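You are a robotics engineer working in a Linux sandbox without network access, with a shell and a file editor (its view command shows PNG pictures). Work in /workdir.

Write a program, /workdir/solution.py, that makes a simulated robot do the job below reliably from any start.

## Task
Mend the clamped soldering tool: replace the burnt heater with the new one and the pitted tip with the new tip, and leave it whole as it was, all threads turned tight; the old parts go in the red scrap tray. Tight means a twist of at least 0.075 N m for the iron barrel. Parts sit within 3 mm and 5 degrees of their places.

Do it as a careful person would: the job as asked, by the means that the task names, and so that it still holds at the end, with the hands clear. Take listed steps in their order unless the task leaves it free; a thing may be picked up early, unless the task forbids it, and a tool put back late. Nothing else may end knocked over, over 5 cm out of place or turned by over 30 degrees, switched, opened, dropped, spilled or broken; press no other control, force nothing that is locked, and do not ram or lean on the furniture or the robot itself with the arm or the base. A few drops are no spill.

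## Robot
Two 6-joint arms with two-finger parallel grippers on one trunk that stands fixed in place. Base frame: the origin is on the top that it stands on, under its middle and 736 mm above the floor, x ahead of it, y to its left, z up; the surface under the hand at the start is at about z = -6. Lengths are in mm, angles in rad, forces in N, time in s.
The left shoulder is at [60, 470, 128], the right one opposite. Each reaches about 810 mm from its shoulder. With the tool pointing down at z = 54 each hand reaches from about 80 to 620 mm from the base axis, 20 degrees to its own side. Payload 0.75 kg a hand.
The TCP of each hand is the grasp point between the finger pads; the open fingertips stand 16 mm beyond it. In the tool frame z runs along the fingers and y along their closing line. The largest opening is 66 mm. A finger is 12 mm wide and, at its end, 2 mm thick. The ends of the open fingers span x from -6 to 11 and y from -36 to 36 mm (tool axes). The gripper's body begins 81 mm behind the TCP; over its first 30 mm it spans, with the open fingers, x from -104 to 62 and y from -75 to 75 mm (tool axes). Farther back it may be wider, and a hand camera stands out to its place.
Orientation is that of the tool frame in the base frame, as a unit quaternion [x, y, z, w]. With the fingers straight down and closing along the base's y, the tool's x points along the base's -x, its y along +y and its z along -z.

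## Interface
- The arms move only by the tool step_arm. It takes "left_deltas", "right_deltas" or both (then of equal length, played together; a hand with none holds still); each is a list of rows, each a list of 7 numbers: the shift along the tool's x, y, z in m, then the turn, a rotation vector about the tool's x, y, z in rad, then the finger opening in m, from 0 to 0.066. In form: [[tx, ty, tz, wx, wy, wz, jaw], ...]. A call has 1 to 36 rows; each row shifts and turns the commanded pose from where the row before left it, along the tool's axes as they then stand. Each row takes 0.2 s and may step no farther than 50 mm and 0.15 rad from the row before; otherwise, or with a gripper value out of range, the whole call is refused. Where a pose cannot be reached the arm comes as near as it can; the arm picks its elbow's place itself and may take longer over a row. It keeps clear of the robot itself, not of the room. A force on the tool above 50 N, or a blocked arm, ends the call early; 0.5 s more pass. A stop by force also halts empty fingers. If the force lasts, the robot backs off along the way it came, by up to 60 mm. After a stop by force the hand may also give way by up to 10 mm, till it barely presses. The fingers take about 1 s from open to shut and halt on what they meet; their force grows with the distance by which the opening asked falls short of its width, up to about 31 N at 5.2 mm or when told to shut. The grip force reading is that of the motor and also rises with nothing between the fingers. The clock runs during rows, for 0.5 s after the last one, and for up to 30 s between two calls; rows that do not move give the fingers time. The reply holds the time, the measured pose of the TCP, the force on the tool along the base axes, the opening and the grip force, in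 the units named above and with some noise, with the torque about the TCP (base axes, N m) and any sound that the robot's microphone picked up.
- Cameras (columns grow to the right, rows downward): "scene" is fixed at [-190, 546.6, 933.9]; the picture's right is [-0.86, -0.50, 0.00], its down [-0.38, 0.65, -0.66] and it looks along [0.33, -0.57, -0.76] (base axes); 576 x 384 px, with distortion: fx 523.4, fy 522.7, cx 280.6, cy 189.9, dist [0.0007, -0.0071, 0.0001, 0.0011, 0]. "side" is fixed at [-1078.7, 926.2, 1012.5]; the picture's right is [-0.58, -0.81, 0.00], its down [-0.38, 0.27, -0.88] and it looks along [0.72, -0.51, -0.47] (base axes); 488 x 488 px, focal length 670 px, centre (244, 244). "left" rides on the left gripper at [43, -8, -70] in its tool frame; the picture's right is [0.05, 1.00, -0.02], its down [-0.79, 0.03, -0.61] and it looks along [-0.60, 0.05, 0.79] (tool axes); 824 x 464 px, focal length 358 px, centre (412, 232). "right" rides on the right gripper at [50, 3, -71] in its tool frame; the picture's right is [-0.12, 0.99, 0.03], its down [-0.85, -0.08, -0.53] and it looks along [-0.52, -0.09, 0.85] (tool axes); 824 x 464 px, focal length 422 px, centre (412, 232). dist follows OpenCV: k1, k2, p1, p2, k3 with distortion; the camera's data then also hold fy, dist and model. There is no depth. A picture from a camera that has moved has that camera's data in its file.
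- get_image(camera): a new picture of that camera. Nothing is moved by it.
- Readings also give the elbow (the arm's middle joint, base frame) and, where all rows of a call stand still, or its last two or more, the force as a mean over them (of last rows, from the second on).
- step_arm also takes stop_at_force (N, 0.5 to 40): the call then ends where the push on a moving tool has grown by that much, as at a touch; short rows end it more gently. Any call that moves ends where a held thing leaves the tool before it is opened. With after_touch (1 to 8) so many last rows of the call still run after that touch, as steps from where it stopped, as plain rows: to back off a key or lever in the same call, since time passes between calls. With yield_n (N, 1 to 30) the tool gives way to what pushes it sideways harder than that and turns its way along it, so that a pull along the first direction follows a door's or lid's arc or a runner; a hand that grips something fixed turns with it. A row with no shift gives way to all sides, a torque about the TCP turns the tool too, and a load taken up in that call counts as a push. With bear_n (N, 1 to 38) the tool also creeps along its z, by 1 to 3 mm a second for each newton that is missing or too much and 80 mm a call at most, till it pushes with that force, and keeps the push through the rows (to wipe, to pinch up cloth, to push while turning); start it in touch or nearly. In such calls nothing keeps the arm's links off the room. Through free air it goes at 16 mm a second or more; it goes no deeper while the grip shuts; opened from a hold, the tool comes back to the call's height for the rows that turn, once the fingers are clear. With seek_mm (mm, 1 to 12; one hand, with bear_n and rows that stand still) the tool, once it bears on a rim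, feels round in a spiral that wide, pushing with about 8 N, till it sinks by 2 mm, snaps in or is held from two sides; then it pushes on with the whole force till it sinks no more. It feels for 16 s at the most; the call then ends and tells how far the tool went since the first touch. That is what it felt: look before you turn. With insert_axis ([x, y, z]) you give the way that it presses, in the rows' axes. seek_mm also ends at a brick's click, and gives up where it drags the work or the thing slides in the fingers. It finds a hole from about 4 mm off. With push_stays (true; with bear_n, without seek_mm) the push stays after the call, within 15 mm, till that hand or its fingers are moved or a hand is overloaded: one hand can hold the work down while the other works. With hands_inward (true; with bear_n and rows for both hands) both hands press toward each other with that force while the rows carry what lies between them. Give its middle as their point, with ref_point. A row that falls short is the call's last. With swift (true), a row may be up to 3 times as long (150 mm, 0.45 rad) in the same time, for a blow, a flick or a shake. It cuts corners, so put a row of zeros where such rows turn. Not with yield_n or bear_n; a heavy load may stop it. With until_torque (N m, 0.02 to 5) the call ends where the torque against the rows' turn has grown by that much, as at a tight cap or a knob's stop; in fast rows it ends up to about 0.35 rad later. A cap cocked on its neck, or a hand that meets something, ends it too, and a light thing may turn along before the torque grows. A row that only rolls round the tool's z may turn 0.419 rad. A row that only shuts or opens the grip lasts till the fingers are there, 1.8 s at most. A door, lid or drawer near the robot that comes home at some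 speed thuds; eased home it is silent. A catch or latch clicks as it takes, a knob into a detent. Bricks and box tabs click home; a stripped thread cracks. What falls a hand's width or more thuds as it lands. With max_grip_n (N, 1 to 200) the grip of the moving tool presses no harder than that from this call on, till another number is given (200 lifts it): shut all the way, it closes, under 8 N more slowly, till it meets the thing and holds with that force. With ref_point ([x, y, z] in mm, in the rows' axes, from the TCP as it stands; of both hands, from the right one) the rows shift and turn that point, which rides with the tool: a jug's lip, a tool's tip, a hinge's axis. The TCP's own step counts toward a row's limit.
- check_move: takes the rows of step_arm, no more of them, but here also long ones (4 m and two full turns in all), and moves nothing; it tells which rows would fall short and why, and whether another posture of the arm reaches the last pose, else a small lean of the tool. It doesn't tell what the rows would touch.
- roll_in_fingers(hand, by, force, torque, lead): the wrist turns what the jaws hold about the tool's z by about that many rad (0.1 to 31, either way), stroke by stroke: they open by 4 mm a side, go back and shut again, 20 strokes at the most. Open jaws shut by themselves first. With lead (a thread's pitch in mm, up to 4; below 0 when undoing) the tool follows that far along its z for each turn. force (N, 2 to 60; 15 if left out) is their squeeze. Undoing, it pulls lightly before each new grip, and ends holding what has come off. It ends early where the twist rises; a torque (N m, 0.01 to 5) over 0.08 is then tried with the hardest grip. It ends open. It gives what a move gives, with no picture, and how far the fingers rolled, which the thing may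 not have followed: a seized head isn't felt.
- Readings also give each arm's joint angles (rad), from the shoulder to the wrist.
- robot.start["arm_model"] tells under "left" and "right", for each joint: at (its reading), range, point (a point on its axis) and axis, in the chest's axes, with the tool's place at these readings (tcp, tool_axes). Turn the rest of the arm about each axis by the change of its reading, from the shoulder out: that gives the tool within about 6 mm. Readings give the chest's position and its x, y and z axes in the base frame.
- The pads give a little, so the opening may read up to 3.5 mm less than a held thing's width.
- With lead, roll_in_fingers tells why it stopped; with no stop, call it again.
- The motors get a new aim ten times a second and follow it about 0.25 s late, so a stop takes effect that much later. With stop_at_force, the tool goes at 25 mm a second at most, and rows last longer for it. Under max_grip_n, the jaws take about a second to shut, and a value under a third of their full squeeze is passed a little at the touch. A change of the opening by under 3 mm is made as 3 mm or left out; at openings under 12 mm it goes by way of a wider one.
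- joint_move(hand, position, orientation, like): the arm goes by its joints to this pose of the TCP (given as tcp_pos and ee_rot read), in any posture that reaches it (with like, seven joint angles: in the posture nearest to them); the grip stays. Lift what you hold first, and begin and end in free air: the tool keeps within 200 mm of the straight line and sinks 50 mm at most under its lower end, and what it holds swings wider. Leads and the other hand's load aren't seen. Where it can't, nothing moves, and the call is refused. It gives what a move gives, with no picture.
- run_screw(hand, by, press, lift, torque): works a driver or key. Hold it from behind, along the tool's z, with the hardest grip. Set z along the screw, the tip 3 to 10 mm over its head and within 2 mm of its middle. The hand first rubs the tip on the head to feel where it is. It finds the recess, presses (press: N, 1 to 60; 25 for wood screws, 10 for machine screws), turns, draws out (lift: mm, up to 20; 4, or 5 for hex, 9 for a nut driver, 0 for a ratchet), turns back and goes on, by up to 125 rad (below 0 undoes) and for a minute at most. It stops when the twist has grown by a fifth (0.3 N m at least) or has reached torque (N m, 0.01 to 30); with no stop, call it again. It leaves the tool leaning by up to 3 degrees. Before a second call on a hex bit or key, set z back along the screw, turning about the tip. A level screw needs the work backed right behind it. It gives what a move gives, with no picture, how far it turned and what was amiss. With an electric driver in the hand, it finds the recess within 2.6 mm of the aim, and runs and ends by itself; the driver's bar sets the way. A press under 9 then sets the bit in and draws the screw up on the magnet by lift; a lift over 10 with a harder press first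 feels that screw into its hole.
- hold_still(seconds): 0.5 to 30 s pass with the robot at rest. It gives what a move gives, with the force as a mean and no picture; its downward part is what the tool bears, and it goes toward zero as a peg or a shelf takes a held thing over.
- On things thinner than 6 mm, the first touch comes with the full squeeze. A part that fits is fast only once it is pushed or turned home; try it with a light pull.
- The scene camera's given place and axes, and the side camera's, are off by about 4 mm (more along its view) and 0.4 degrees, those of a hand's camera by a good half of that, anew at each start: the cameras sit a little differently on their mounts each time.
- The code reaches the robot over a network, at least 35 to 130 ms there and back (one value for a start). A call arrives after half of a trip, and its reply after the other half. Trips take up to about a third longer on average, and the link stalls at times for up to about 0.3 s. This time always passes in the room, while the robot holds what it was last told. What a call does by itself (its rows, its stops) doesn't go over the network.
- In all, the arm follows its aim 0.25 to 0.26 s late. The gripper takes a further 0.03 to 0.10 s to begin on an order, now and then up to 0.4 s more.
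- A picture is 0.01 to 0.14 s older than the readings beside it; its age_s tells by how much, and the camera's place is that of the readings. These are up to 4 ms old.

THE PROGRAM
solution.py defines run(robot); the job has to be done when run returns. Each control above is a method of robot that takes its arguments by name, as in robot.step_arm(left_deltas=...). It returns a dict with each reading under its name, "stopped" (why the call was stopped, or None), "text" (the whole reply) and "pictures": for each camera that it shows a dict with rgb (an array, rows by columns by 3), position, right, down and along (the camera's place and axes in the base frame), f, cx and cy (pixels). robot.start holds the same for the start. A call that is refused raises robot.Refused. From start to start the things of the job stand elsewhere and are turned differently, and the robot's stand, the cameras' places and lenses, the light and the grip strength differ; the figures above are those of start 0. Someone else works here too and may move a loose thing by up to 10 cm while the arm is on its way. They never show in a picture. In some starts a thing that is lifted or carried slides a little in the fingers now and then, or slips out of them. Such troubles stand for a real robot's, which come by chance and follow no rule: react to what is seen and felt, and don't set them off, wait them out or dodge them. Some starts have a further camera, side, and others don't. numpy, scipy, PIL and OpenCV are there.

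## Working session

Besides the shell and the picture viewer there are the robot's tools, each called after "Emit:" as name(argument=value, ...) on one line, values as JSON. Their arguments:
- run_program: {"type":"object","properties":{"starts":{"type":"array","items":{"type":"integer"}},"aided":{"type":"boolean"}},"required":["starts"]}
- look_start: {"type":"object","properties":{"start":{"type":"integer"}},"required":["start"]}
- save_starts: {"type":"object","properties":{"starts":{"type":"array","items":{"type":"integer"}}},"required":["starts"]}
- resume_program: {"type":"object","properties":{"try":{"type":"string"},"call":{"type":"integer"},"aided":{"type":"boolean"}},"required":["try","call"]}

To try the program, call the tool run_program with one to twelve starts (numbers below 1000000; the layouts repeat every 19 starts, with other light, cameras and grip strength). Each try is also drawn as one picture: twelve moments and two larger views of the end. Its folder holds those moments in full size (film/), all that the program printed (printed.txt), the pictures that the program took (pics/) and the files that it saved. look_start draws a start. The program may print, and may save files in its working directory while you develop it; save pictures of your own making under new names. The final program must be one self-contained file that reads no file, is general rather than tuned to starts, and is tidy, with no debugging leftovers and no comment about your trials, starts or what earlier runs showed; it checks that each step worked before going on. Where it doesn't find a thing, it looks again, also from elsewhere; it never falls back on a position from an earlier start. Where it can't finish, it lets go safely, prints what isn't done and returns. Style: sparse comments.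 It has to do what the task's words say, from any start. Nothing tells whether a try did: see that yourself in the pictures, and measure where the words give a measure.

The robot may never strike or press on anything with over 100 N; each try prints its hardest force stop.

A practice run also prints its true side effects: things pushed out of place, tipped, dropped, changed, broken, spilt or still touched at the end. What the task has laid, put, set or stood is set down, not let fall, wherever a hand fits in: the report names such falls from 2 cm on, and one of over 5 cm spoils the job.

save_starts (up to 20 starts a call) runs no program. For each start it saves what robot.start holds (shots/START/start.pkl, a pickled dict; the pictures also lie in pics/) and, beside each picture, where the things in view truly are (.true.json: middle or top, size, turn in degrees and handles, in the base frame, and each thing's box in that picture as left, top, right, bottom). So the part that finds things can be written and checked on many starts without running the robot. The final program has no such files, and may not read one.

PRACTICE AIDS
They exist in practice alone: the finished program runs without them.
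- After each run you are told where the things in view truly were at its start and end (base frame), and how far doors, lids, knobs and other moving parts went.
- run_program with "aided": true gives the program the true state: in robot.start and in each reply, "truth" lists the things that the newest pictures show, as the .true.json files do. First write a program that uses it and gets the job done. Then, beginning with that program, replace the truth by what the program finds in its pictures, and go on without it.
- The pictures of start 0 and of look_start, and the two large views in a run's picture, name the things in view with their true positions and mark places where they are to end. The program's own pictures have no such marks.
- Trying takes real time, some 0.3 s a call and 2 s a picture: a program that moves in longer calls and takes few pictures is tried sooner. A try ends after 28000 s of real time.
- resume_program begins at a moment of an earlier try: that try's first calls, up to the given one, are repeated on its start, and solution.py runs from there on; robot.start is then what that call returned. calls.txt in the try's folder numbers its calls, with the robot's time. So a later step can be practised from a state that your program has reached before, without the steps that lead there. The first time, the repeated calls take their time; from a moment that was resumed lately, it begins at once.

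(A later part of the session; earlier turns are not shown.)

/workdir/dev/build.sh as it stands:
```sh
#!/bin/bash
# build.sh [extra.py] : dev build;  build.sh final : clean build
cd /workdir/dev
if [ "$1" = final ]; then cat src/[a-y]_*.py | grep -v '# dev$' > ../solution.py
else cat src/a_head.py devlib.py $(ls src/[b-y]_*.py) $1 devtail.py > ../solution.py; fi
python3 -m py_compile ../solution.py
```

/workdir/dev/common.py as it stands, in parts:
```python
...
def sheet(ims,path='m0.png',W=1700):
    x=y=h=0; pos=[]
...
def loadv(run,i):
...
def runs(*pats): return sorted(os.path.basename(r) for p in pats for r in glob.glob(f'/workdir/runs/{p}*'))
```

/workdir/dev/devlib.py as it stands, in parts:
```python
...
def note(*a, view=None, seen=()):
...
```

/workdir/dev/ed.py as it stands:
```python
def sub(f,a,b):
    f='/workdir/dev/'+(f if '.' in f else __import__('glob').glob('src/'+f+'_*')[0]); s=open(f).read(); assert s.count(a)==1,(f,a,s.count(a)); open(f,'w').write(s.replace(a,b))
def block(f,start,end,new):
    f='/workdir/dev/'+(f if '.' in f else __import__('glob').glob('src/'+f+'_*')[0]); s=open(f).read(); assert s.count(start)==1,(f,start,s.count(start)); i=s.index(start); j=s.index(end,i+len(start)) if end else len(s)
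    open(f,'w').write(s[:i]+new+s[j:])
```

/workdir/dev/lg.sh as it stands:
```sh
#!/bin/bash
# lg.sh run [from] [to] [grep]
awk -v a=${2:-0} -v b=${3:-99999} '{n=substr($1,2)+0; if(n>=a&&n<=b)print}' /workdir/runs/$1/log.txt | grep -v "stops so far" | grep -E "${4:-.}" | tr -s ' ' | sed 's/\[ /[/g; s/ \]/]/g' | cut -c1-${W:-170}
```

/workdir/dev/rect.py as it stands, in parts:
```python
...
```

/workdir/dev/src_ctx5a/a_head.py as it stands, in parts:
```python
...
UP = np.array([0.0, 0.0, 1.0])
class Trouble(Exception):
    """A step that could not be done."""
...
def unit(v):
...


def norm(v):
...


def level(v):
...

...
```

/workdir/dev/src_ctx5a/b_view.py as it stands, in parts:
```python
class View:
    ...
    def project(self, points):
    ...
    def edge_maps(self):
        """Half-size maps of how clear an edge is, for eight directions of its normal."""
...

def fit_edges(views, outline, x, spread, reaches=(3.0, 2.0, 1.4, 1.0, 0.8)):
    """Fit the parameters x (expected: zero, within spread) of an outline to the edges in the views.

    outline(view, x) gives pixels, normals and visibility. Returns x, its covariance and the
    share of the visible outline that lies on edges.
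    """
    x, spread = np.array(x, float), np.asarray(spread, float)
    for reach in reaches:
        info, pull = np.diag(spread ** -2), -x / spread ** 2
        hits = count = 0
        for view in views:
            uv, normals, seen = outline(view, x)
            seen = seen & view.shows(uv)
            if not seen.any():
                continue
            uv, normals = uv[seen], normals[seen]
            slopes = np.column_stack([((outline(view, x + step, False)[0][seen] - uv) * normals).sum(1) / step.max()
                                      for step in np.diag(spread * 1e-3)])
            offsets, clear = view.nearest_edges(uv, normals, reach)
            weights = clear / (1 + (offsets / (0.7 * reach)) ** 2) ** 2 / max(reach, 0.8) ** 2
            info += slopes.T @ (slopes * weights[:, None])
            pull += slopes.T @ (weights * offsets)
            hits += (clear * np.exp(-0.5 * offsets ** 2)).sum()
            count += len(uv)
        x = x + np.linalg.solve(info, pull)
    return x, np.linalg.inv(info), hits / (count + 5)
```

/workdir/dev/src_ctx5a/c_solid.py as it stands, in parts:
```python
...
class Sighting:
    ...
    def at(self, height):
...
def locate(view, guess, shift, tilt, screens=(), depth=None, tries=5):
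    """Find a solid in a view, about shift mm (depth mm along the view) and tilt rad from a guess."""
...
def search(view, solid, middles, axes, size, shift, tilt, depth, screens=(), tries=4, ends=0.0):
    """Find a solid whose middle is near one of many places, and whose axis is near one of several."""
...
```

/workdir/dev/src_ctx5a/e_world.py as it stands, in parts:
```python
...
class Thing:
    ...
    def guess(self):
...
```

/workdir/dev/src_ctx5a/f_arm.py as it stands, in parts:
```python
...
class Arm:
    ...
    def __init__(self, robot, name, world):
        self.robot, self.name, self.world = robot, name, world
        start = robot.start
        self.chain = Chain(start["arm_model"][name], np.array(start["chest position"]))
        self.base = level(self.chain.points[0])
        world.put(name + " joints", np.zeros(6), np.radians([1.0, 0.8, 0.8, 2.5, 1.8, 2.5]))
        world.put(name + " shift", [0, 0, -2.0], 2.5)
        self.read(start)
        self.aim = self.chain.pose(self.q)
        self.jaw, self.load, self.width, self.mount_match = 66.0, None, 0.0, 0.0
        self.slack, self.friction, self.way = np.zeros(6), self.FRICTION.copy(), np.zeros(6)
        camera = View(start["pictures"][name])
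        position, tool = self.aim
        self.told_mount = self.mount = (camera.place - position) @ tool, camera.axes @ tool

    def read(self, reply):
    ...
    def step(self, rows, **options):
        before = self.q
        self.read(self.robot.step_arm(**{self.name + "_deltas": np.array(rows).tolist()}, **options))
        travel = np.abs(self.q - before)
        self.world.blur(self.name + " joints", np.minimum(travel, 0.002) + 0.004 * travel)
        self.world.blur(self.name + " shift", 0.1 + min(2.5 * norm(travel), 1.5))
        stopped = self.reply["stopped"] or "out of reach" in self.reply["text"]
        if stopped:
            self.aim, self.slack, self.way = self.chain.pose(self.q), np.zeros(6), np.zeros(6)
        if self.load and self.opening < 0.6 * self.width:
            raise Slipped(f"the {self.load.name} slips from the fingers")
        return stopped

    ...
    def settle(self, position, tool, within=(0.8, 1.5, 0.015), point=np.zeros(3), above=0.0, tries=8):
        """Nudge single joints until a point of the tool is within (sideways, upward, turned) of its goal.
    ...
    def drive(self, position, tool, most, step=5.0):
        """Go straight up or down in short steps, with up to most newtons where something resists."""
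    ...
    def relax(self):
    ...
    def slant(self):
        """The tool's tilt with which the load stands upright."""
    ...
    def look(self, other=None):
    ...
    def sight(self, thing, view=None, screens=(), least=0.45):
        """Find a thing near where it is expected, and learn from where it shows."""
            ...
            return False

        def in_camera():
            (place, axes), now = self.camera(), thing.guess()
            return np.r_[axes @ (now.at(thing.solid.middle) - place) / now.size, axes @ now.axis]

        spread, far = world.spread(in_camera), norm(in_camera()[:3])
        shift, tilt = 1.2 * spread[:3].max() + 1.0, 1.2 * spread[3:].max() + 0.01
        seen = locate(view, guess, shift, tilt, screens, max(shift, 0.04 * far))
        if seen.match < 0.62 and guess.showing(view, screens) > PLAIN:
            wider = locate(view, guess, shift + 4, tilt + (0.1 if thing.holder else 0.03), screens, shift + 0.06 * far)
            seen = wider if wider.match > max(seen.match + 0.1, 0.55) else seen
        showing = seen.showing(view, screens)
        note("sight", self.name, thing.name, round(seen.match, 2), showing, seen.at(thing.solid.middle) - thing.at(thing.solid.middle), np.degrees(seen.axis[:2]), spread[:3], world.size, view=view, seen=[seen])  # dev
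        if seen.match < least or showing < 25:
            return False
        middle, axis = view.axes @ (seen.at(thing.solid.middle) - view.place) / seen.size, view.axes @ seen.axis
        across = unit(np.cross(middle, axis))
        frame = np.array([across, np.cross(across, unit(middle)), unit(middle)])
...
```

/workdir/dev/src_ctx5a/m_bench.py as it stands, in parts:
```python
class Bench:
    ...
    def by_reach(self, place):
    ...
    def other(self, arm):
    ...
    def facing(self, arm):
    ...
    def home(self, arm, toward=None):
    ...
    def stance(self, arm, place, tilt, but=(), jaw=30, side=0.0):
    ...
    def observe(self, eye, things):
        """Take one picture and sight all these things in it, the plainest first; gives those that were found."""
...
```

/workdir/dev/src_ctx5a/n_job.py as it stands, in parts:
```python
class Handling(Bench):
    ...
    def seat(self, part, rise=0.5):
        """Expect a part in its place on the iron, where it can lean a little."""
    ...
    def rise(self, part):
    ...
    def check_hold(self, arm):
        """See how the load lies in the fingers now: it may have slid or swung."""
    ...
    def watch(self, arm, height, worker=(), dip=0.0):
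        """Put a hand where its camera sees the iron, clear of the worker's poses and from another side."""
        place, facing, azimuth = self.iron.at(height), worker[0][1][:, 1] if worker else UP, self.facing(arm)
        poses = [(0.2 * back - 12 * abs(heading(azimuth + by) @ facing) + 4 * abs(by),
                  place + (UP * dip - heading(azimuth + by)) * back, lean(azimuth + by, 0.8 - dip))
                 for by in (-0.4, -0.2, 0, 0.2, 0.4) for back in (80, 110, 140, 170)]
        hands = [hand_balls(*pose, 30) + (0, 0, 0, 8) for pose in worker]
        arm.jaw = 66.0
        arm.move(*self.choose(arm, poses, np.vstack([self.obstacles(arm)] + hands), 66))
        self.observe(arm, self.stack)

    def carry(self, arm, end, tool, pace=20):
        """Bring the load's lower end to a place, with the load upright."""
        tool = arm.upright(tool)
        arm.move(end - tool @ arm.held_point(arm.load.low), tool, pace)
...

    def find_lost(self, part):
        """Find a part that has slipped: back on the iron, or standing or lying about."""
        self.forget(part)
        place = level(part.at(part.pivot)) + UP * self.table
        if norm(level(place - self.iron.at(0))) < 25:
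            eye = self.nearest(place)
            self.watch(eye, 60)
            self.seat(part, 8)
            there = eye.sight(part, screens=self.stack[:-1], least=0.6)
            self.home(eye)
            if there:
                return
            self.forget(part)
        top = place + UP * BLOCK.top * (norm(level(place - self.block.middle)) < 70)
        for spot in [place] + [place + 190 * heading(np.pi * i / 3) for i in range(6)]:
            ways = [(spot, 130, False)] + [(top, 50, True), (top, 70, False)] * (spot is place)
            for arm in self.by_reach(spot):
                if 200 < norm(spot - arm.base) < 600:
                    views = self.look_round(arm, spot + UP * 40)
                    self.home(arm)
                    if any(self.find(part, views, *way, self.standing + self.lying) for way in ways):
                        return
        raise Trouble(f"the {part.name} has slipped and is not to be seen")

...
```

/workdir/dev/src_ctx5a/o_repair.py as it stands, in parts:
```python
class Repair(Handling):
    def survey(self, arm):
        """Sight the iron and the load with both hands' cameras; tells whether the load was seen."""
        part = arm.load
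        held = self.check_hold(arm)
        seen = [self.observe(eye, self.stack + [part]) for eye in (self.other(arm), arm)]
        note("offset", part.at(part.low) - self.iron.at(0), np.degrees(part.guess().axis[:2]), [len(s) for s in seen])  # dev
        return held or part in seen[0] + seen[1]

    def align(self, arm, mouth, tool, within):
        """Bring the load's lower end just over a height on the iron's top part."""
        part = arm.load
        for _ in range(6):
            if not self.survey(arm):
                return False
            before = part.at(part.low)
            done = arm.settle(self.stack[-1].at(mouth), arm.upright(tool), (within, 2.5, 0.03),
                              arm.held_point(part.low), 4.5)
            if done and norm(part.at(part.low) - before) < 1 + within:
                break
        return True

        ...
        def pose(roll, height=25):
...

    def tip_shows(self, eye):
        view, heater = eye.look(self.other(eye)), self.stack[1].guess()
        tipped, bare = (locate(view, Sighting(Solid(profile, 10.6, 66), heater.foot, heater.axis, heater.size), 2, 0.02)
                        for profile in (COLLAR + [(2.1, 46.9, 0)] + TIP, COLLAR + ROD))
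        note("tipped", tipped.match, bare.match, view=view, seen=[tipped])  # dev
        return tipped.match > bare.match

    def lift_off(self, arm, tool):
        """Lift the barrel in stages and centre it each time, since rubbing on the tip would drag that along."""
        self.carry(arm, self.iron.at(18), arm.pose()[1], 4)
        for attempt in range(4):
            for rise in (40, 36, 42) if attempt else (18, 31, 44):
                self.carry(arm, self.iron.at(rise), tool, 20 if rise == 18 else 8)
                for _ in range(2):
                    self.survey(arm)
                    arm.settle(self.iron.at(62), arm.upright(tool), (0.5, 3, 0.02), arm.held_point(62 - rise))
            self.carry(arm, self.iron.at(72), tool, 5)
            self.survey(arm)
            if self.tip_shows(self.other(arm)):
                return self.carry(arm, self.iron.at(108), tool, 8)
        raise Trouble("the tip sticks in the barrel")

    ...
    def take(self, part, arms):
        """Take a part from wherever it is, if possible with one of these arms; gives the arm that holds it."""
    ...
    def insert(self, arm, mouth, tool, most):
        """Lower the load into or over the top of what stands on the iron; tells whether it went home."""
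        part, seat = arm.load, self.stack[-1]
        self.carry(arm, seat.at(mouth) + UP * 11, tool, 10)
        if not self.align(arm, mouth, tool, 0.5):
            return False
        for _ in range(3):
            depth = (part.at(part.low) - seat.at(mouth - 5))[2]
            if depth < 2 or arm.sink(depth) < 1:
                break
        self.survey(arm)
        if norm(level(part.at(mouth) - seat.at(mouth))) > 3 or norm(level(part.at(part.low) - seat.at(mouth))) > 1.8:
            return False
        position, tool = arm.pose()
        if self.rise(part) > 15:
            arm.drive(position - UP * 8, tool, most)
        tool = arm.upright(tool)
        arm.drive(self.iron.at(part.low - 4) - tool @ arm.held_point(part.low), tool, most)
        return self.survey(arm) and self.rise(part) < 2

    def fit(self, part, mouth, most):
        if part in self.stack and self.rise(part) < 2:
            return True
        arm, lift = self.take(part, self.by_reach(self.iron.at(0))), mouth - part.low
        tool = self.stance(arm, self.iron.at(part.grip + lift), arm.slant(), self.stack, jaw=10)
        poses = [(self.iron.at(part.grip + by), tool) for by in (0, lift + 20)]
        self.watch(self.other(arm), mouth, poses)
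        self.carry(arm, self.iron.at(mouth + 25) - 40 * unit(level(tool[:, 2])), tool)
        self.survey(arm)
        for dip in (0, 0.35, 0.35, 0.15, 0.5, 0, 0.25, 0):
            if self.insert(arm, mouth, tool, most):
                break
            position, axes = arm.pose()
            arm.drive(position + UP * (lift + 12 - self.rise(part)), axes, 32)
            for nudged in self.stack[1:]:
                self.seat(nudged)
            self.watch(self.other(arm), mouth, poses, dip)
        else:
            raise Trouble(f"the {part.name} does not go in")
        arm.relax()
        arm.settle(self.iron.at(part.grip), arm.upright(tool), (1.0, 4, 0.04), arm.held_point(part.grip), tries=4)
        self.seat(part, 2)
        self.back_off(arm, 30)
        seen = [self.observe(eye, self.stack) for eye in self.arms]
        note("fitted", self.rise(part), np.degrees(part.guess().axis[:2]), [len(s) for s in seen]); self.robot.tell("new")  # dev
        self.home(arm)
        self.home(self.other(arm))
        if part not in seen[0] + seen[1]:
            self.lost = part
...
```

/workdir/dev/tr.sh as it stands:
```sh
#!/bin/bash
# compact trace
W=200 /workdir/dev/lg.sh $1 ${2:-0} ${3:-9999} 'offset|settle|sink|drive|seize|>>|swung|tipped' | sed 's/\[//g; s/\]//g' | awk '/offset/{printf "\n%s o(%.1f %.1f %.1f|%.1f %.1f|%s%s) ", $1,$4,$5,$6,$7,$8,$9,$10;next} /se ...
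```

View /workdir/dev/m0.png

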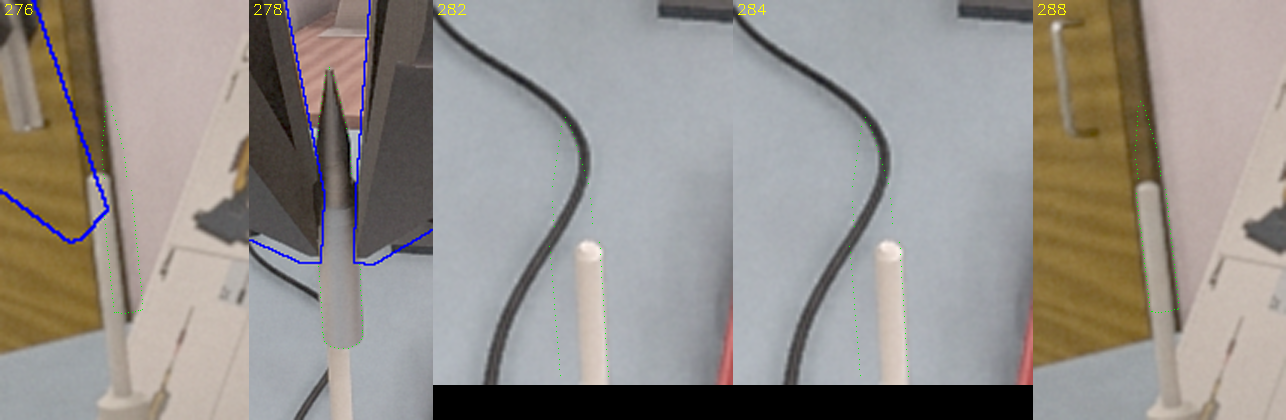

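```bash
cd /workdir/dev; python3 - <<'EOF' || rm m0.png
from common import *
import re
ims=[]
L=[l for l in open('/workdir/runs/033_start85/log.txt') if 'sight right iron' in l and 354<int(l.split()[0][1:])<471]
V=[loadv('033_start85',re.search(r'\[v(\d+)\]',l).group(1))[0] for l in L]
for v in V[1:]:
    r=np.median((v.smooth+5)/(V[0].smooth+5)); g=[cv2.cvtColor(x.smooth,7) for x in (V[0],v)]
    print('%.3f'%r,np.round(cv2.phaseCorrelate(*g)[0],2),end='; ')
for i in (2,4,-1):
    d=np.clip(128+2*(V[i].smooth-V[0].smooth),0,255).astype('u1')
    ims+=[np.ascontiguousarray(x[::-1,::-1][60:400,270:550]) for x in (V[i].rgb,d)]
sheet(ims)
EOF
```

```text
0.965 [-0.27  0.12]; 0.925 [-0.28  0.14]; 0.877 [-0.28  0.15]; 0.946 [-0.28  0.19]; 0.859 [-0.26  0.19]; 0.937 [-0.25  0.23]; 0.862 [-0.27  0.25]; 0.902 [-0.25  0.3 ]; 0.863 [ 0.07 -0.08]; 0.921 [ 0.12 -0.07]; 0.806 [ 0.13 -0.05]; 0.898 [ 0.12 -0.06]; 0.799 [ 0.12 -0.05]; 0.836 [ 0.16 -0.06]; 0.875 [ 0.14 -0.06]; 0.954 [ 0.14 -0.05]; 0.867 [ 0.13 -0.07]; 0.859 [ 0.11 -0.05]; 
```

View /workdir/dev/m0.png

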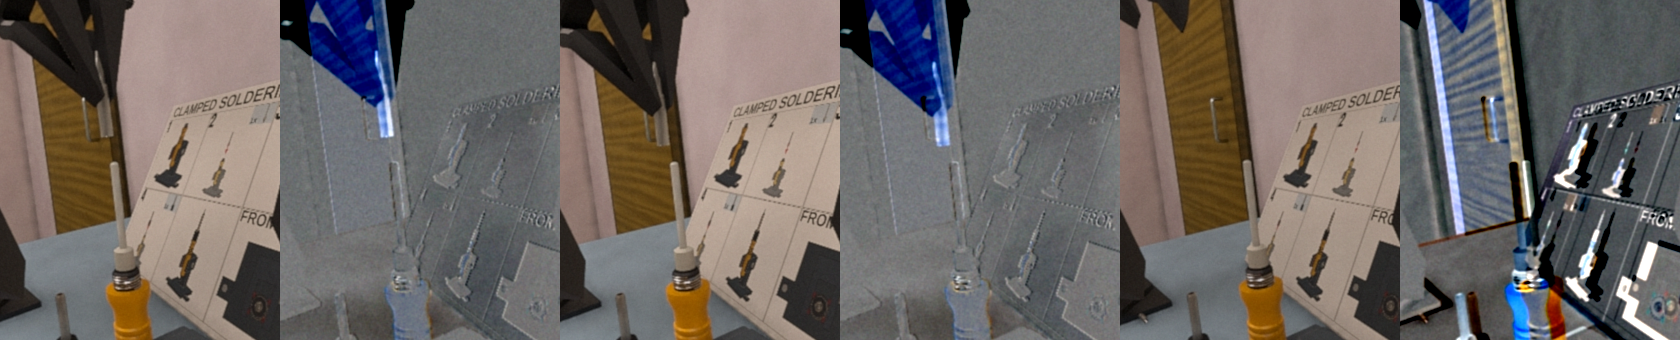

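```bash
cd /workdir/dev; cat > /tmp/e.py <<'EOF'
import sys; sys.path.insert(0,'/workdir/dev')
from ed import *
sub('b','''def fit_edges(''','''class Novelty(View):
    """A view without the edges that an earlier one from the same place has as well."""

    def __init__(self, view, earlier):
        self.__dict__.update(vars(view), earlier=earlier)
        self._edges = [now * (1 - 0.7 * then) for now, then in zip(view.edge_maps(), earlier.edge_maps())]

    def nearest_edges(self, uv, normals, reach):
        offsets, clear = super().nearest_edges(uv, normals, reach)
        apart, old = self.earlier.nearest_edges(uv + normals * offsets[:, None], normals, 0.8)
        return offsets, clear * (1 - 0.8 * old ** 2 * np.exp(-apart ** 2))


def fit_edges(''')
EOF
python3 /tmp/e.py; cat > t21.py <<'EOF'
from common import *
import re
for run in runs(*sys.argv[1:]):
    L=open(f'/workdir/runs/{run}/log.txt').read().split('\n'); step=0; eye=None; back=None; out=[]; lastn=None
    for l in L:
        w=l.split()
        if len(w)<4: continue
        if w[2]=='STEP': step+=1; eye=None; out.append('|') if step==4 else 0
        if w[2]=='seize': eye='?'; out.append('') 
        if step not in (3,4) or not eye: continue
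        if w[2]=='choose': eye=w[3]; back=None
        if w[2]=='sight' and w[3]==eye:
            i=re.search(r'\[v(\d+)\]',l).group(1)
            if back is None: back=loadv(run,i)[0]
            if w[5]==('heater','tip')[step-3] and w[0]!=lastn and len(out)<34:
                lastn=w[0]
                v,ss,_=loadv(run,i); s=ss[0]
                a=locate(Novelty(v,back),s,3,.03,(),6)
                d=norm(v.project(a.at(50))-v.project(s.at(50)))
                out.append('%d>%d%s'%(100*s.match,100*a.match,'*' if d>2 else ''))
    print(run[-2:],*out)
EOF
python3 t21.py 033_start85 033_start84 033_start89 033_start83 032_start77 033_start80 033_start81 028_start72 028_start74
```

```text
72    59>59 66>66 74>73 69>61 75>56 70>59 |  35>45* 72>71 80>80 78>74 74>73 80>75 
74    64>60 60>60 60>61 65>62 76>63 61>58 |  61>60 77>77 76>76 59>59 76>74 82>82 
77    53>48 61>61 60>60 71>68 64>60 63>61 63>61 66>63 59>54 58>55 53>48 58>58 59>54 51>46 64>54 56>50 |  57>53 55>55 61>61 63>62 71>68 61>57 
80    59>61 67>64 70>71 77>73 75>62 68>61 |  81>79 63>72 81>79 80>76 84>81 82>76 69>67 85>78 79>72 
81    74>74 68>63 71>67 76>69 61>62* 72>63 |  72>72 51>64* 55>68* 53>61* 51>67* 51>68* 52>45 42>32 34>36* 66>62 
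83    80>76 71>71 69>70 66>65 46>48 53>51 65>65 76>72 50>61* 77>65 |  85>66 67>68 80>80 73>72 80>77 72>68 
84    67>58 50>51 45>45 47>47 49>49 43>43 49>47 60>52 55>50 |  56>51 61>60 75>74 77>75 67>58 70>63 67>64 64>54 66>65 60>52 64>64 72>55 
85    64>61 63>64 68>68 68>68 72>65 74>62 84>71 |  73>73 60>76* 56>75* 65>55* 69>28 68>24 64>23 60>21 71>31 65>28 66>28 65>28 66>29* 67>30 60>23 32>22* 67>23 
89    83>80 74>75 73>74 73>73 79>77 83>69 81>71 |  87>82 82>82 83>83 77>78 83>69 81>71 82>72 83>68 83>74 86>68 83>72 71>62 70>56 
```

```bash
cd /workdir/dev; rng(){ W=30 ./lg.sh $1 0 9999 STEP | sed -n "$2p" | cut -d' ' -f1 | tr -d '#'; }; for r in 033_start84 033_start89; do ./tr.sh $r $(rng $r 4) $(rng $r 5) | cut -c1-150 | tail -n +3; done; r=032_start77; ./tr.sh $r $(rng $r 3) $(rng $r 4) | cut -c1-190 | tail -n +3
```

```text
#383 o(3.3 1.5 83.1|-0.1 -0.2|3,2) s8 
#394 o(0.5 1.9 78.5|0.0 -1.1|3,2) s2 sink5/10 sink-0/5 
#401 o(2.6 -0.1 73.5|0.2 -1.6|3,2) d0:5(1,0) d0:7(0,-1) 
#409 o(1.4 -1.3 84.6|-0.2 -0.2|3,2) s3 
#415 o(1.0 -0.1 79.5|0.8 -0.4|3,2) s4 sink6/11 sink0/6 
#424 o(3.1 -3.2 73.7|0.6 -1.1|3,2) d0:6(0,-0) d0:5(0,-0) 
#432 o(2.7 -1.7 84.5|0.2 -0.5|3,2) s6 
#441 o(0.8 -1.0 79.2|0.6 -1.3|3,2) s0 sink12/11 
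#445 o(1.5 -3.2 67.7|1.1 -2.9|3,2) d0:4(0,0) d0:5(0,-0) d0:5(1,-0) d0:5(0,-1) d0:2(0,-0) d0:0(1,-1) d4:0(1,-1) 
#455 o(0.8 -1.7 47.3|-0.1 0.0|3,3) s2 
#374 o(-0.0 0.6 82.7|0.0 0.2|3,2) s8 
#385 o(0.1 -0.3 77.1|0.1 -0.4|3,2) s0 sink6/9 sink-0/4 
#390 o(0.5 -4.8 71.6|0.3 -0.5|3,2) d0:5(-0,-1) d0:5(-0,-1) d0:4(-0,-0) 
#399 o(-0.4 -3.6 79.1|0.0 -0.1|3,2) s3 
#405 o(-0.3 -0.9 78.1|0.2 -0.9|3,2) s0 sink10/10 
#409 o(0.0 -3.6 68.7|-0.1 -1.8|3,2) d0:4(0,-1) d0:3(0,-0) d0:5(1,-1) d0:3(0,-1) 
#419 o(0.8 -2.5 81.1|-0.2 -0.1|3,2) s1 
#423 o(0.9 -2.2 79.4|-0.1 0.0|3,2) s2 
#428 o(1.2 -2.2 76.6|0.8 0.1|3,2) s1 sink5/8 sink2/3 
#434 o(0.8 -3.7 69.5|-0.0 -0.8|3,2) d0:5(0,-0) d0:4(-0,-0) d0:6(0,-1) d0:5(1,-1) d0:3(0,-0) d0:1(0,-3) d4:0(0,-2) 
#444 o(-0.1 -3.0 46.4|0.2 0.1|3,2) s1 
#327 o(-0.8 -0.8 20.7|-0.2 -0.4|2,2) s8 
#338 o(0.3 0.1 16.1|-0.8 -1.2|2,2) s3 sink6/10 sink0/4 
#346 o(1.5 -1.7 9.8|-0.2 -1.7|2,2) d0:5(1,-1) d0:4(-1,-1) d0:3(0,-1) d0:1(0,-1) 
#356 o(1.4 -1.4 14.0|-0.2 -0.7|2,2) s2 
#361 o(0.8 0.1 13.3|-0.1 -1.0|2,2) s8 
#372 o(0.3 -0.2 14.8|0.2 -0.8|2,2) s2 sink4/9 sink0/4 
#379 o(-0.4 -2.5 10.1|0.8 -1.1|2,2) d0:5(1,-1) d0:4(1,-1) d0:4(0,-1) 
#388 o(0.3 -0.5 20.4|-0.2 0.2|2,2) s4 
#395 o(0.5 0.3 16.1|0.8 -0.4|2,2) s2 sink5/10 sink1/5 sink0/4 
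#403 o(1.2 -1.6 9.8|-1.1 -1.3|2,2) d0:7(1,-0) d0:3(1,-1) d0:4(1,-0) 
#412 o(2.2 -0.1 21.4|-0.1 0.3|2,2) s3 
#418 o(0.1 0.3 17.4|0.3 -0.3|2,2) s0 sink7/12 sink0/4 
#423 o(0.7 -1.3 9.9|0.4 -1.0|2,2) d0:1(1,-0) d4:1(0,-0) d8:1(-0,-1) d12:2(-0,-1) d12:1(-0,-1) {#429 516s >> step_arm None 'heard: snap' } d16:4(-1,-1) 
#432 o(0.1 0.1 1.1|0.3 -1.2|2,2) s0 
```

```bash
cd /workdir/dev; cat > /tmp/e.py <<'EOF'
import sys; sys.path.insert(0,'/workdir/dev')
from ed import *
sub('f','''        self.jaw, self.load, self.width, self.mount_match = 66.0, None, 0.0, 0.0
''','''        self.jaw, self.load, self.width, self.mount_match = 66.0, None, 0.0, 0.0
        self.backdrops = {}
''')
sub('f','''        before = self.q
        self.read(self.robot.step_arm''','''        before, self.backdrops = self.q, {}
        self.read(self.robot.step_arm''')
sub('f','''        seen = locate(view, guess, shift, tilt, screens, max(shift, 0.04 * far))
''','''        edges = Novelty(view, self.backdrops[thing]) if thing in self.backdrops else view
        seen = locate(edges, guess, shift, tilt, screens, max(shift, 0.04 * far))
''')
sub('f','''            wider = locate(view, guess,''','''            wider = locate(edges, guess,''')
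sub('n','''        self.observe(arm, self.stack)

    def carry''','''        self.observe(arm, self.stack)
        if self.other(arm).load:
            arm.backdrops[self.other(arm).load] = arm.look()

    def carry''')
block('o','''        """Sight the iron and the load with both''','    def align','''        """Sight the iron and the load with both hands' cameras; tells how many of them saw the load."""
        part = arm.load
        held = self.check_hold(arm)
        across, own = (self.observe(eye, self.stack + [part]) for eye in (self.other(arm), arm))
        note("offset", part.at(part.low) - self.iron.at(0), np.degrees(part.guess().axis[:2]), [len(across), len(own)])  # dev
        return (part in across) + (held or part in own)

''')
sub('o','''        self.survey(arm)
        if norm(level(part.at(mouth)''','''        witnesses = self.survey(arm)
        if norm(level(part.at(mouth)''')
sub('o','''        return self.survey(arm) and self.rise(part) < 2
''','''        return witnesses + self.survey(arm) >= 3 and self.rise(part) < 2

    def offer(self, arm, mouth, most):
        """Try to put the load in its place, with the two cameras looking from other sides each time."""
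        part, eye, lift = arm.load, self.other(arm), mouth - arm.load.low
        crosswise = np.copysign(1, np.sin(self.facing(eye) - self.facing(arm)))
        for side, dip in ((0.4, 0), (0, 0.35), (0.6, 0.15), (0.2, 0.5), (0, 0)):
            tool = self.stance(arm, self.iron.at(part.grip + lift), arm.slant(), self.stack, 30, side * crosswise)
            ready = self.iron.at(mouth + 25) - 40 * unit(level(tool[:, 2]))
            self.watch(eye, mouth, [(self.iron.at(part.grip + by), tool) for by in (0, lift + 20)], dip)
            self.carry(arm, ready, tool)
            self.survey(arm)
            for _ in range(3):
                if self.insert(arm, mouth, tool, most):
                    return tool
                position, axes = arm.pose()
                arm.drive(position + UP * (lift + 10 - self.rise(part)), axes, 32)
                for nudged in self.stack[1:]:
                    self.seat(nudged)
            self.carry(arm, self.iron.at(mouth + 25), tool, 8)
            self.carry(arm, ready, tool)
            self.home(arm)
        raise Trouble(f"the {part.name} does not go in")
''')
block('o','''        arm, lift = self.take(part, self.by_reach''','''        arm.relax()
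        arm.settle(self.iron.at(part.grip)''','''        arm = self.take(part, self.by_reach(self.iron.at(0)))
        tool = self.offer(arm, mouth, most)
''')
s=open('src/o_repair.py').read(); i=s.index('    def tip_shows'); j=s.index('    def lift_off'); t=s[i:j]
open('src/o_repair.py','w').write(s[:i]+s[j:])
sub('n','    def find_lost(',t+'    def find_lost(')
sub('n','''            there = eye.sight(part, screens=self.stack[:-1], least=0.6)
''','''            there = eye.sight(part, screens=self.stack[:-1], least=0.6)
            there = there and (part not in (self.tip, self.old_tip) or self.tip_shows(eye))
''')
EOF
python3 /tmp/e.py; ./build.sh
```

```text
(no output)
```

Emit:
run_program(starts=[85,84,77,89,83,78], aided=true)

```text
start 85: the program ran to its end; ended at 686 s after 529 calls; force stops 0; side effects: none; picture: runs/034_start85/film.png
truly, at the start (base frame, mm): new tip middle [4.0, 135.0, 34.0], turned 149.0 degrees; new heater middle [13.0, 173.0, 36.0], turned -103.0 degrees; iron barrel middle [121.0, 41.0, 166.0], turned -94.0 degrees; red scrap tray top [56.0, -175.0, -3.0], turned -94.0 degrees; soldering iron leaflet middle [380.0, 206.0, 125.0], turned -101.0 degrees; unplugged cord middle [195.0, -170.0, -3.0]; red scrap tray middle [56.0, -175.0, 4.0], turned -94.0 degrees; spares block middle [-1.0, 148.0, 8.0], turned -103.0 degrees; loose mains plug middle [304.0, -393.0, 0.0], turned -63.0 degrees
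truly, at the end (base frame, mm): new tip middle [121.0, 41.0, 194.0], turned 153.0 degrees; new heater middle [121.0, 41.0, 164.0], turned -37.0 degrees; iron barrel middle [121.0, 41.0, 166.0], turned -63.0 degrees; burnt heater middle [64.0, -171.0, 1.0], turned 161.0 degrees; pitted tip middle [43.0, -168.0, 0.0], turned -23.0 degrees; red scrap tray top [55.0, -174.0, -3.0], turned -94.0 degrees; red scrap tray middle [55.0, -174.0, 4.0], turned -94.0 degrees; spares block middle [0.0, 146.0, 8.0], turned -104.0 degrees; unplugged cord middle [195.0, -170.0, -3.0]; soldering iron leaflet middle [380.0, 206.0, 125.0], turned -101.0 degrees; loose mains plug middle [304.0, -393.0, 0.0], turned -63.0 degrees
The iron is mended.

start 84: the program ran to its end; ended at 876 s after 718 calls; force stops 0; side effects: none; picture: runs/034_start84/film.png
truly, at the start (base frame, mm): new tip middle [251.0, 127.0, 41.0], turned 136.0 degrees; new heater middle [252.0, 191.0, 43.0], turned -110.0 degrees; iron barrel middle [184.0, 27.0, 185.0], turned -89.0 degrees; pitted tip middle [184.0, 27.0, 217.0], turned -89.0 degrees; red scrap tray top [137.0, -193.0, -1.0], turned -89.0 degrees; spares block middle [233.0, 166.0, 12.0], turned -110.0 degrees; soldering iron leaflet middle [479.0, 43.0, 119.0], turned -71.0 degrees; unplugged cord middle [292.0, -167.0, 0.0]; red scrap tray middle [137.0, -193.0, 6.0], turned -89.0 degrees; loose mains plug middle [385.0, -400.0, 3.0], turned -85.0 degrees
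truly, at the end (base frame, mm): new tip middle [184.0, 27.0, 217.0], turned 148.0 degrees; new heater middle [184.0, 27.0, 183.0], turned -99.0 degrees; iron barrel middle [184.0, 27.0, 185.0], turned -109.0 degrees; burnt heater middle [151.0, -185.0, 4.0], turned 159.0 degrees; pitted tip middle [119.0, -186.0, 3.0], turned -12.0 degrees; red scrap tray top [137.0, -193.0, -1.0], turned -89.0 degrees; red scrap tray middle [137.0, -193.0, 6.0], turned -89.0 degrees; spares block middle [234.0, 167.0, 12.0], turned -109.0 degrees; unplugged cord middle [292.0, -167.0, 0.0]; loose mains plug middle [385.0, -400.0, 3.0], turned -85.0 degrees
The iron is mended.

start 77: the program ran to its end; ended at 732 s after 593 calls; force stops 0; side effects: none; picture: runs/034_start77/film.png
truly, at the start (base frame, mm): new tip middle [131.0, 229.0, 40.0], turned -114.0 degrees; new heater middle [98.0, 268.0, 43.0], turned -56.0 degrees; iron barrel middle [124.0, -12.0, 185.0], turned -88.0 degrees; red scrap tray top [84.0, -233.0, -1.0], turned -88.0 degrees; soldering iron leaflet middle [378.0, 88.0, 122.0], turned -75.0 degrees; unplugged cord middle [272.0, -184.0, 0.0]; red scrap tray middle [84.0, -233.0, 6.0], turned -88.0 degrees; spares block middle [107.0, 238.0, 12.0], turned -56.0 degrees; loose mains plug middle [407.0, -392.0, 3.0], turned -89.0 degrees
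truly, at the end (base frame, mm): new tip middle [124.0, -11.0, 216.0], turned -86.0 degrees; new heater middle [124.0, -12.0, 183.0], turned -54.0 degrees; iron barrel middle [124.0, -12.0, 185.0], turned -149.0 degrees; burnt heater middle [101.0, -225.0, 4.0], turned 23.0 degrees; pitted tip middle [62.0, -225.0, 2.0], turned 175.0 degrees; red scrap tray top [84.0, -233.0, -1.0], turned -88.0 degrees; spares block middle [107.0, 238.0, 12.0], turned -56.0 degrees; red scrap tray middle [84.0, -233.0, 6.0], turned -88.0 degrees; unplugged cord middle [272.0, -184.0, 0.0]; soldering iron leaflet middle [378.0, 88.0, 122.0], turned -75.0 degrees
The iron is mended.

start 89: the program ran to its end; ended at 662 s after 518 calls; force stops 0; side effects: none; picture: runs/034_start89/film.png
truly, at the start (base frame, mm): new tip middle [167.0, 96.0, 38.0], turned -166.0 degrees; new heater middle [171.0, 160.0, 41.0], turned -107.0 degrees; iron barrel middle [93.0, -21.0, 180.0], turned -88.0 degrees; red scrap tray top [52.0, -243.0, -3.0], turned -88.0 degrees; unplugged cord middle [176.0, -232.0, -2.0]; soldering iron leaflet middle [378.0, 182.0, 136.0], turned -100.0 degrees; loose mains plug middle [305.0, -450.0, 1.0], turned -54.0 degrees; red scrap tray middle [52.0, -243.0, 4.0], turned -88.0 degrees
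truly, at the end (base frame, mm): new tip middle [93.0, -21.0, 211.0], turned -171.0 degrees; new heater middle [93.0, -21.0, 178.0], turned -134.0 degrees; iron barrel middle [93.0, -21.0, 180.0], turned -64.0 degrees; burnt heater middle [70.0, -237.0, 2.0], turned 7.0 degrees; pitted tip middle [36.0, -240.0, 1.0], turned -178.0 degrees; red scrap tray top [53.0, -245.0, -3.0], turned -88.0 degrees; red scrap tray middle [53.0, -245.0, 4.0], turned -88.0 degrees; unplugged cord middle [176.0, -232.0, -2.0]; spares block middle [154.0, 134.0, 10.0], turned -107.0 degrees; soldering iron leaflet middle [378.0, 182.0, 136.0], turned -100.0 degrees
The iron is mended.

start 83: the program ran to its end; ended at 690 s after 520 calls; force stops 0; side effects: none; picture: runs/034_start83/film.png
truly, at the start (base frame, mm): new heater middle [207.0, 94.0, 39.0], turned -71.0 degrees; iron barrel middle [122.0, -16.0, 164.0], turned -89.0 degrees; red scrap tray top [76.0, -237.0, 1.0], turned -89.0 degrees; unplugged cord middle [198.0, -222.0, 2.0]; loose mains plug middle [324.0, -422.0, 5.0], turned -64.0 degrees; red scrap tray middle [76.0, -237.0, 8.0], turned -89.0 degrees; soldering iron leaflet middle [384.0, 79.0, 138.0], turned -89.0 degrees
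truly, at the end (base frame, mm): new tip middle [121.0, -16.0, 191.0], turned -138.0 degrees; iron barrel middle [122.0, -16.0, 164.0], turned -162.0 degrees; burnt heater middle [90.0, -226.0, 5.0], turned 168.0 degrees; pitted tip middle [64.0, -235.0, 4.0], turned 173.0 degrees; red scrap tray top [76.0, -237.0, 1.0], turned -89.0 degrees; red scrap tray middle [76.0, -237.0, 8.0], turned -89.0 degrees; unplugged cord middle [198.0, -222.0, 2.0]; spares block middle [210.0, 68.0, 12.0], turned -72.0 degrees; soldering iron leaflet middle [384.0, 79.0, 138.0], turned -89.0 degrees; loose mains plug middle [324.0, -422.0, 5.0], turned -64.0 degrees
The iron is mended.

start 78: the program ran to its end; ended at 710 s after 560 calls; force stops 0; side effects: none; picture: runs/034_start78/film.png
truly, at the start (base frame, mm): new tip middle [-5.0, 243.0, 45.0], turned 52.0 degrees; new heater middle [-3.0, 288.0, 47.0], turned -114.0 degrees; iron barrel middle [58.0, 51.0, 189.0], turned -91.0 degrees; red scrap tray top [7.0, -169.0, 3.0], turned -91.0 degrees; soldering iron leaflet middle [338.0, 260.0, 123.0], turned -68.0 degrees; loose mains plug middle [252.0, -388.0, 7.0], turned -90.0 degrees; spares block middle [-23.0, 264.0, 16.0], turned -114.0 degrees
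truly, at the end (base frame, mm): new tip middle [58.0, 51.0, 220.0], turned 67.0 degrees; new heater middle [58.0, 51.0, 186.0], turned -155.0 degrees; iron barrel middle [58.0, 51.0, 189.0], turned -3.0 degrees; burnt heater middle [19.0, -151.0, 8.0], turned -149.0 degrees; pitted tip middle [5.0, -177.0, 6.0], turned -140.0 degrees; red scrap tray top [11.0, -169.0, 3.0], turned -91.0 degrees; spares block middle [-24.0, 263.0, 16.0], turned -114.0 degrees; red scrap tray middle [11.0, -169.0, 9.0], turned -91.0 degrees; unplugged cord middle [155.0, -156.0, 4.0]; soldering iron leaflet middle [338.0, 260.0, 123.0], turned -68.0 degrees; loose mains plug middle [252.0, -388.0, 7.0], turned -90.0 degrees
The iron is mended.
```

```bash
cd /workdir/dev && python3 st.py 034 && wc -l src/*.py && cat build.sh
```

```text
034/77 227 65 66 73 121 180 | tries 1 3 | rod r0.63 l0.73 | lo13 str8 tp+0.14 scT scT f0.1 f0.3 gap-0.1TT
034/78 238 72 67 71 79 183 | tries 1 1 | rod r0.88 l0.82 | lo13 str7 tp+0.10 scT scT f-0.3 f-0.6 gap-0.2TT
034/83 227 73 70 70 73 177 | tries 1 1 | rod r0.71 l0.66 | lo11 str7 tp+0.16 scT scT f0.3 f-0.1 gap-0.1TT
034/84 210 70 66 77 277 176 | tries 1 4 | rod r0.76 l0.77 | lo18 str7 tp+0.11 scT scT f-0.2 f0.0 gap0.2TT
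034/85 206 66 64 71 86 193 | tries 1 1 | rod r0.70 l0.68 | lo15 str7 tp+0.06 scT scT f-0.3 f-0.0 gap-0.1TT
034/89 214 62 71 73 73 169 | tries 1 1 | rod r0.73 l0.58 | lo18 str7 tp+0.11 scT scT f-0.2 f-0.1 gap-0.5TT
   62 src/a_head.py
  138 src/b_view.py
  203 src/c_solid.py
   15 src/d_parts.py
  127 src/e_world.py
  294 src/f_arm.py
  101 src/g_room.py
  211 src/m_bench.py
  309 src/n_job.py
  305 src/o_repair.py
 1765 total
#!/bin/bash
# build.sh [extra.py] : dev build;  build.sh final : clean build
cd /workdir/dev
if [ "$1" = final ]; then cat src/[a-y]_*.py | grep -v '# dev$' > ../solution.py
else cat src/a_head.py devlib.py $(ls src/[b-y]_*.py) $1 devtail.py > ../solution.py; fi
python3 -m py_compile ../solution.py
```

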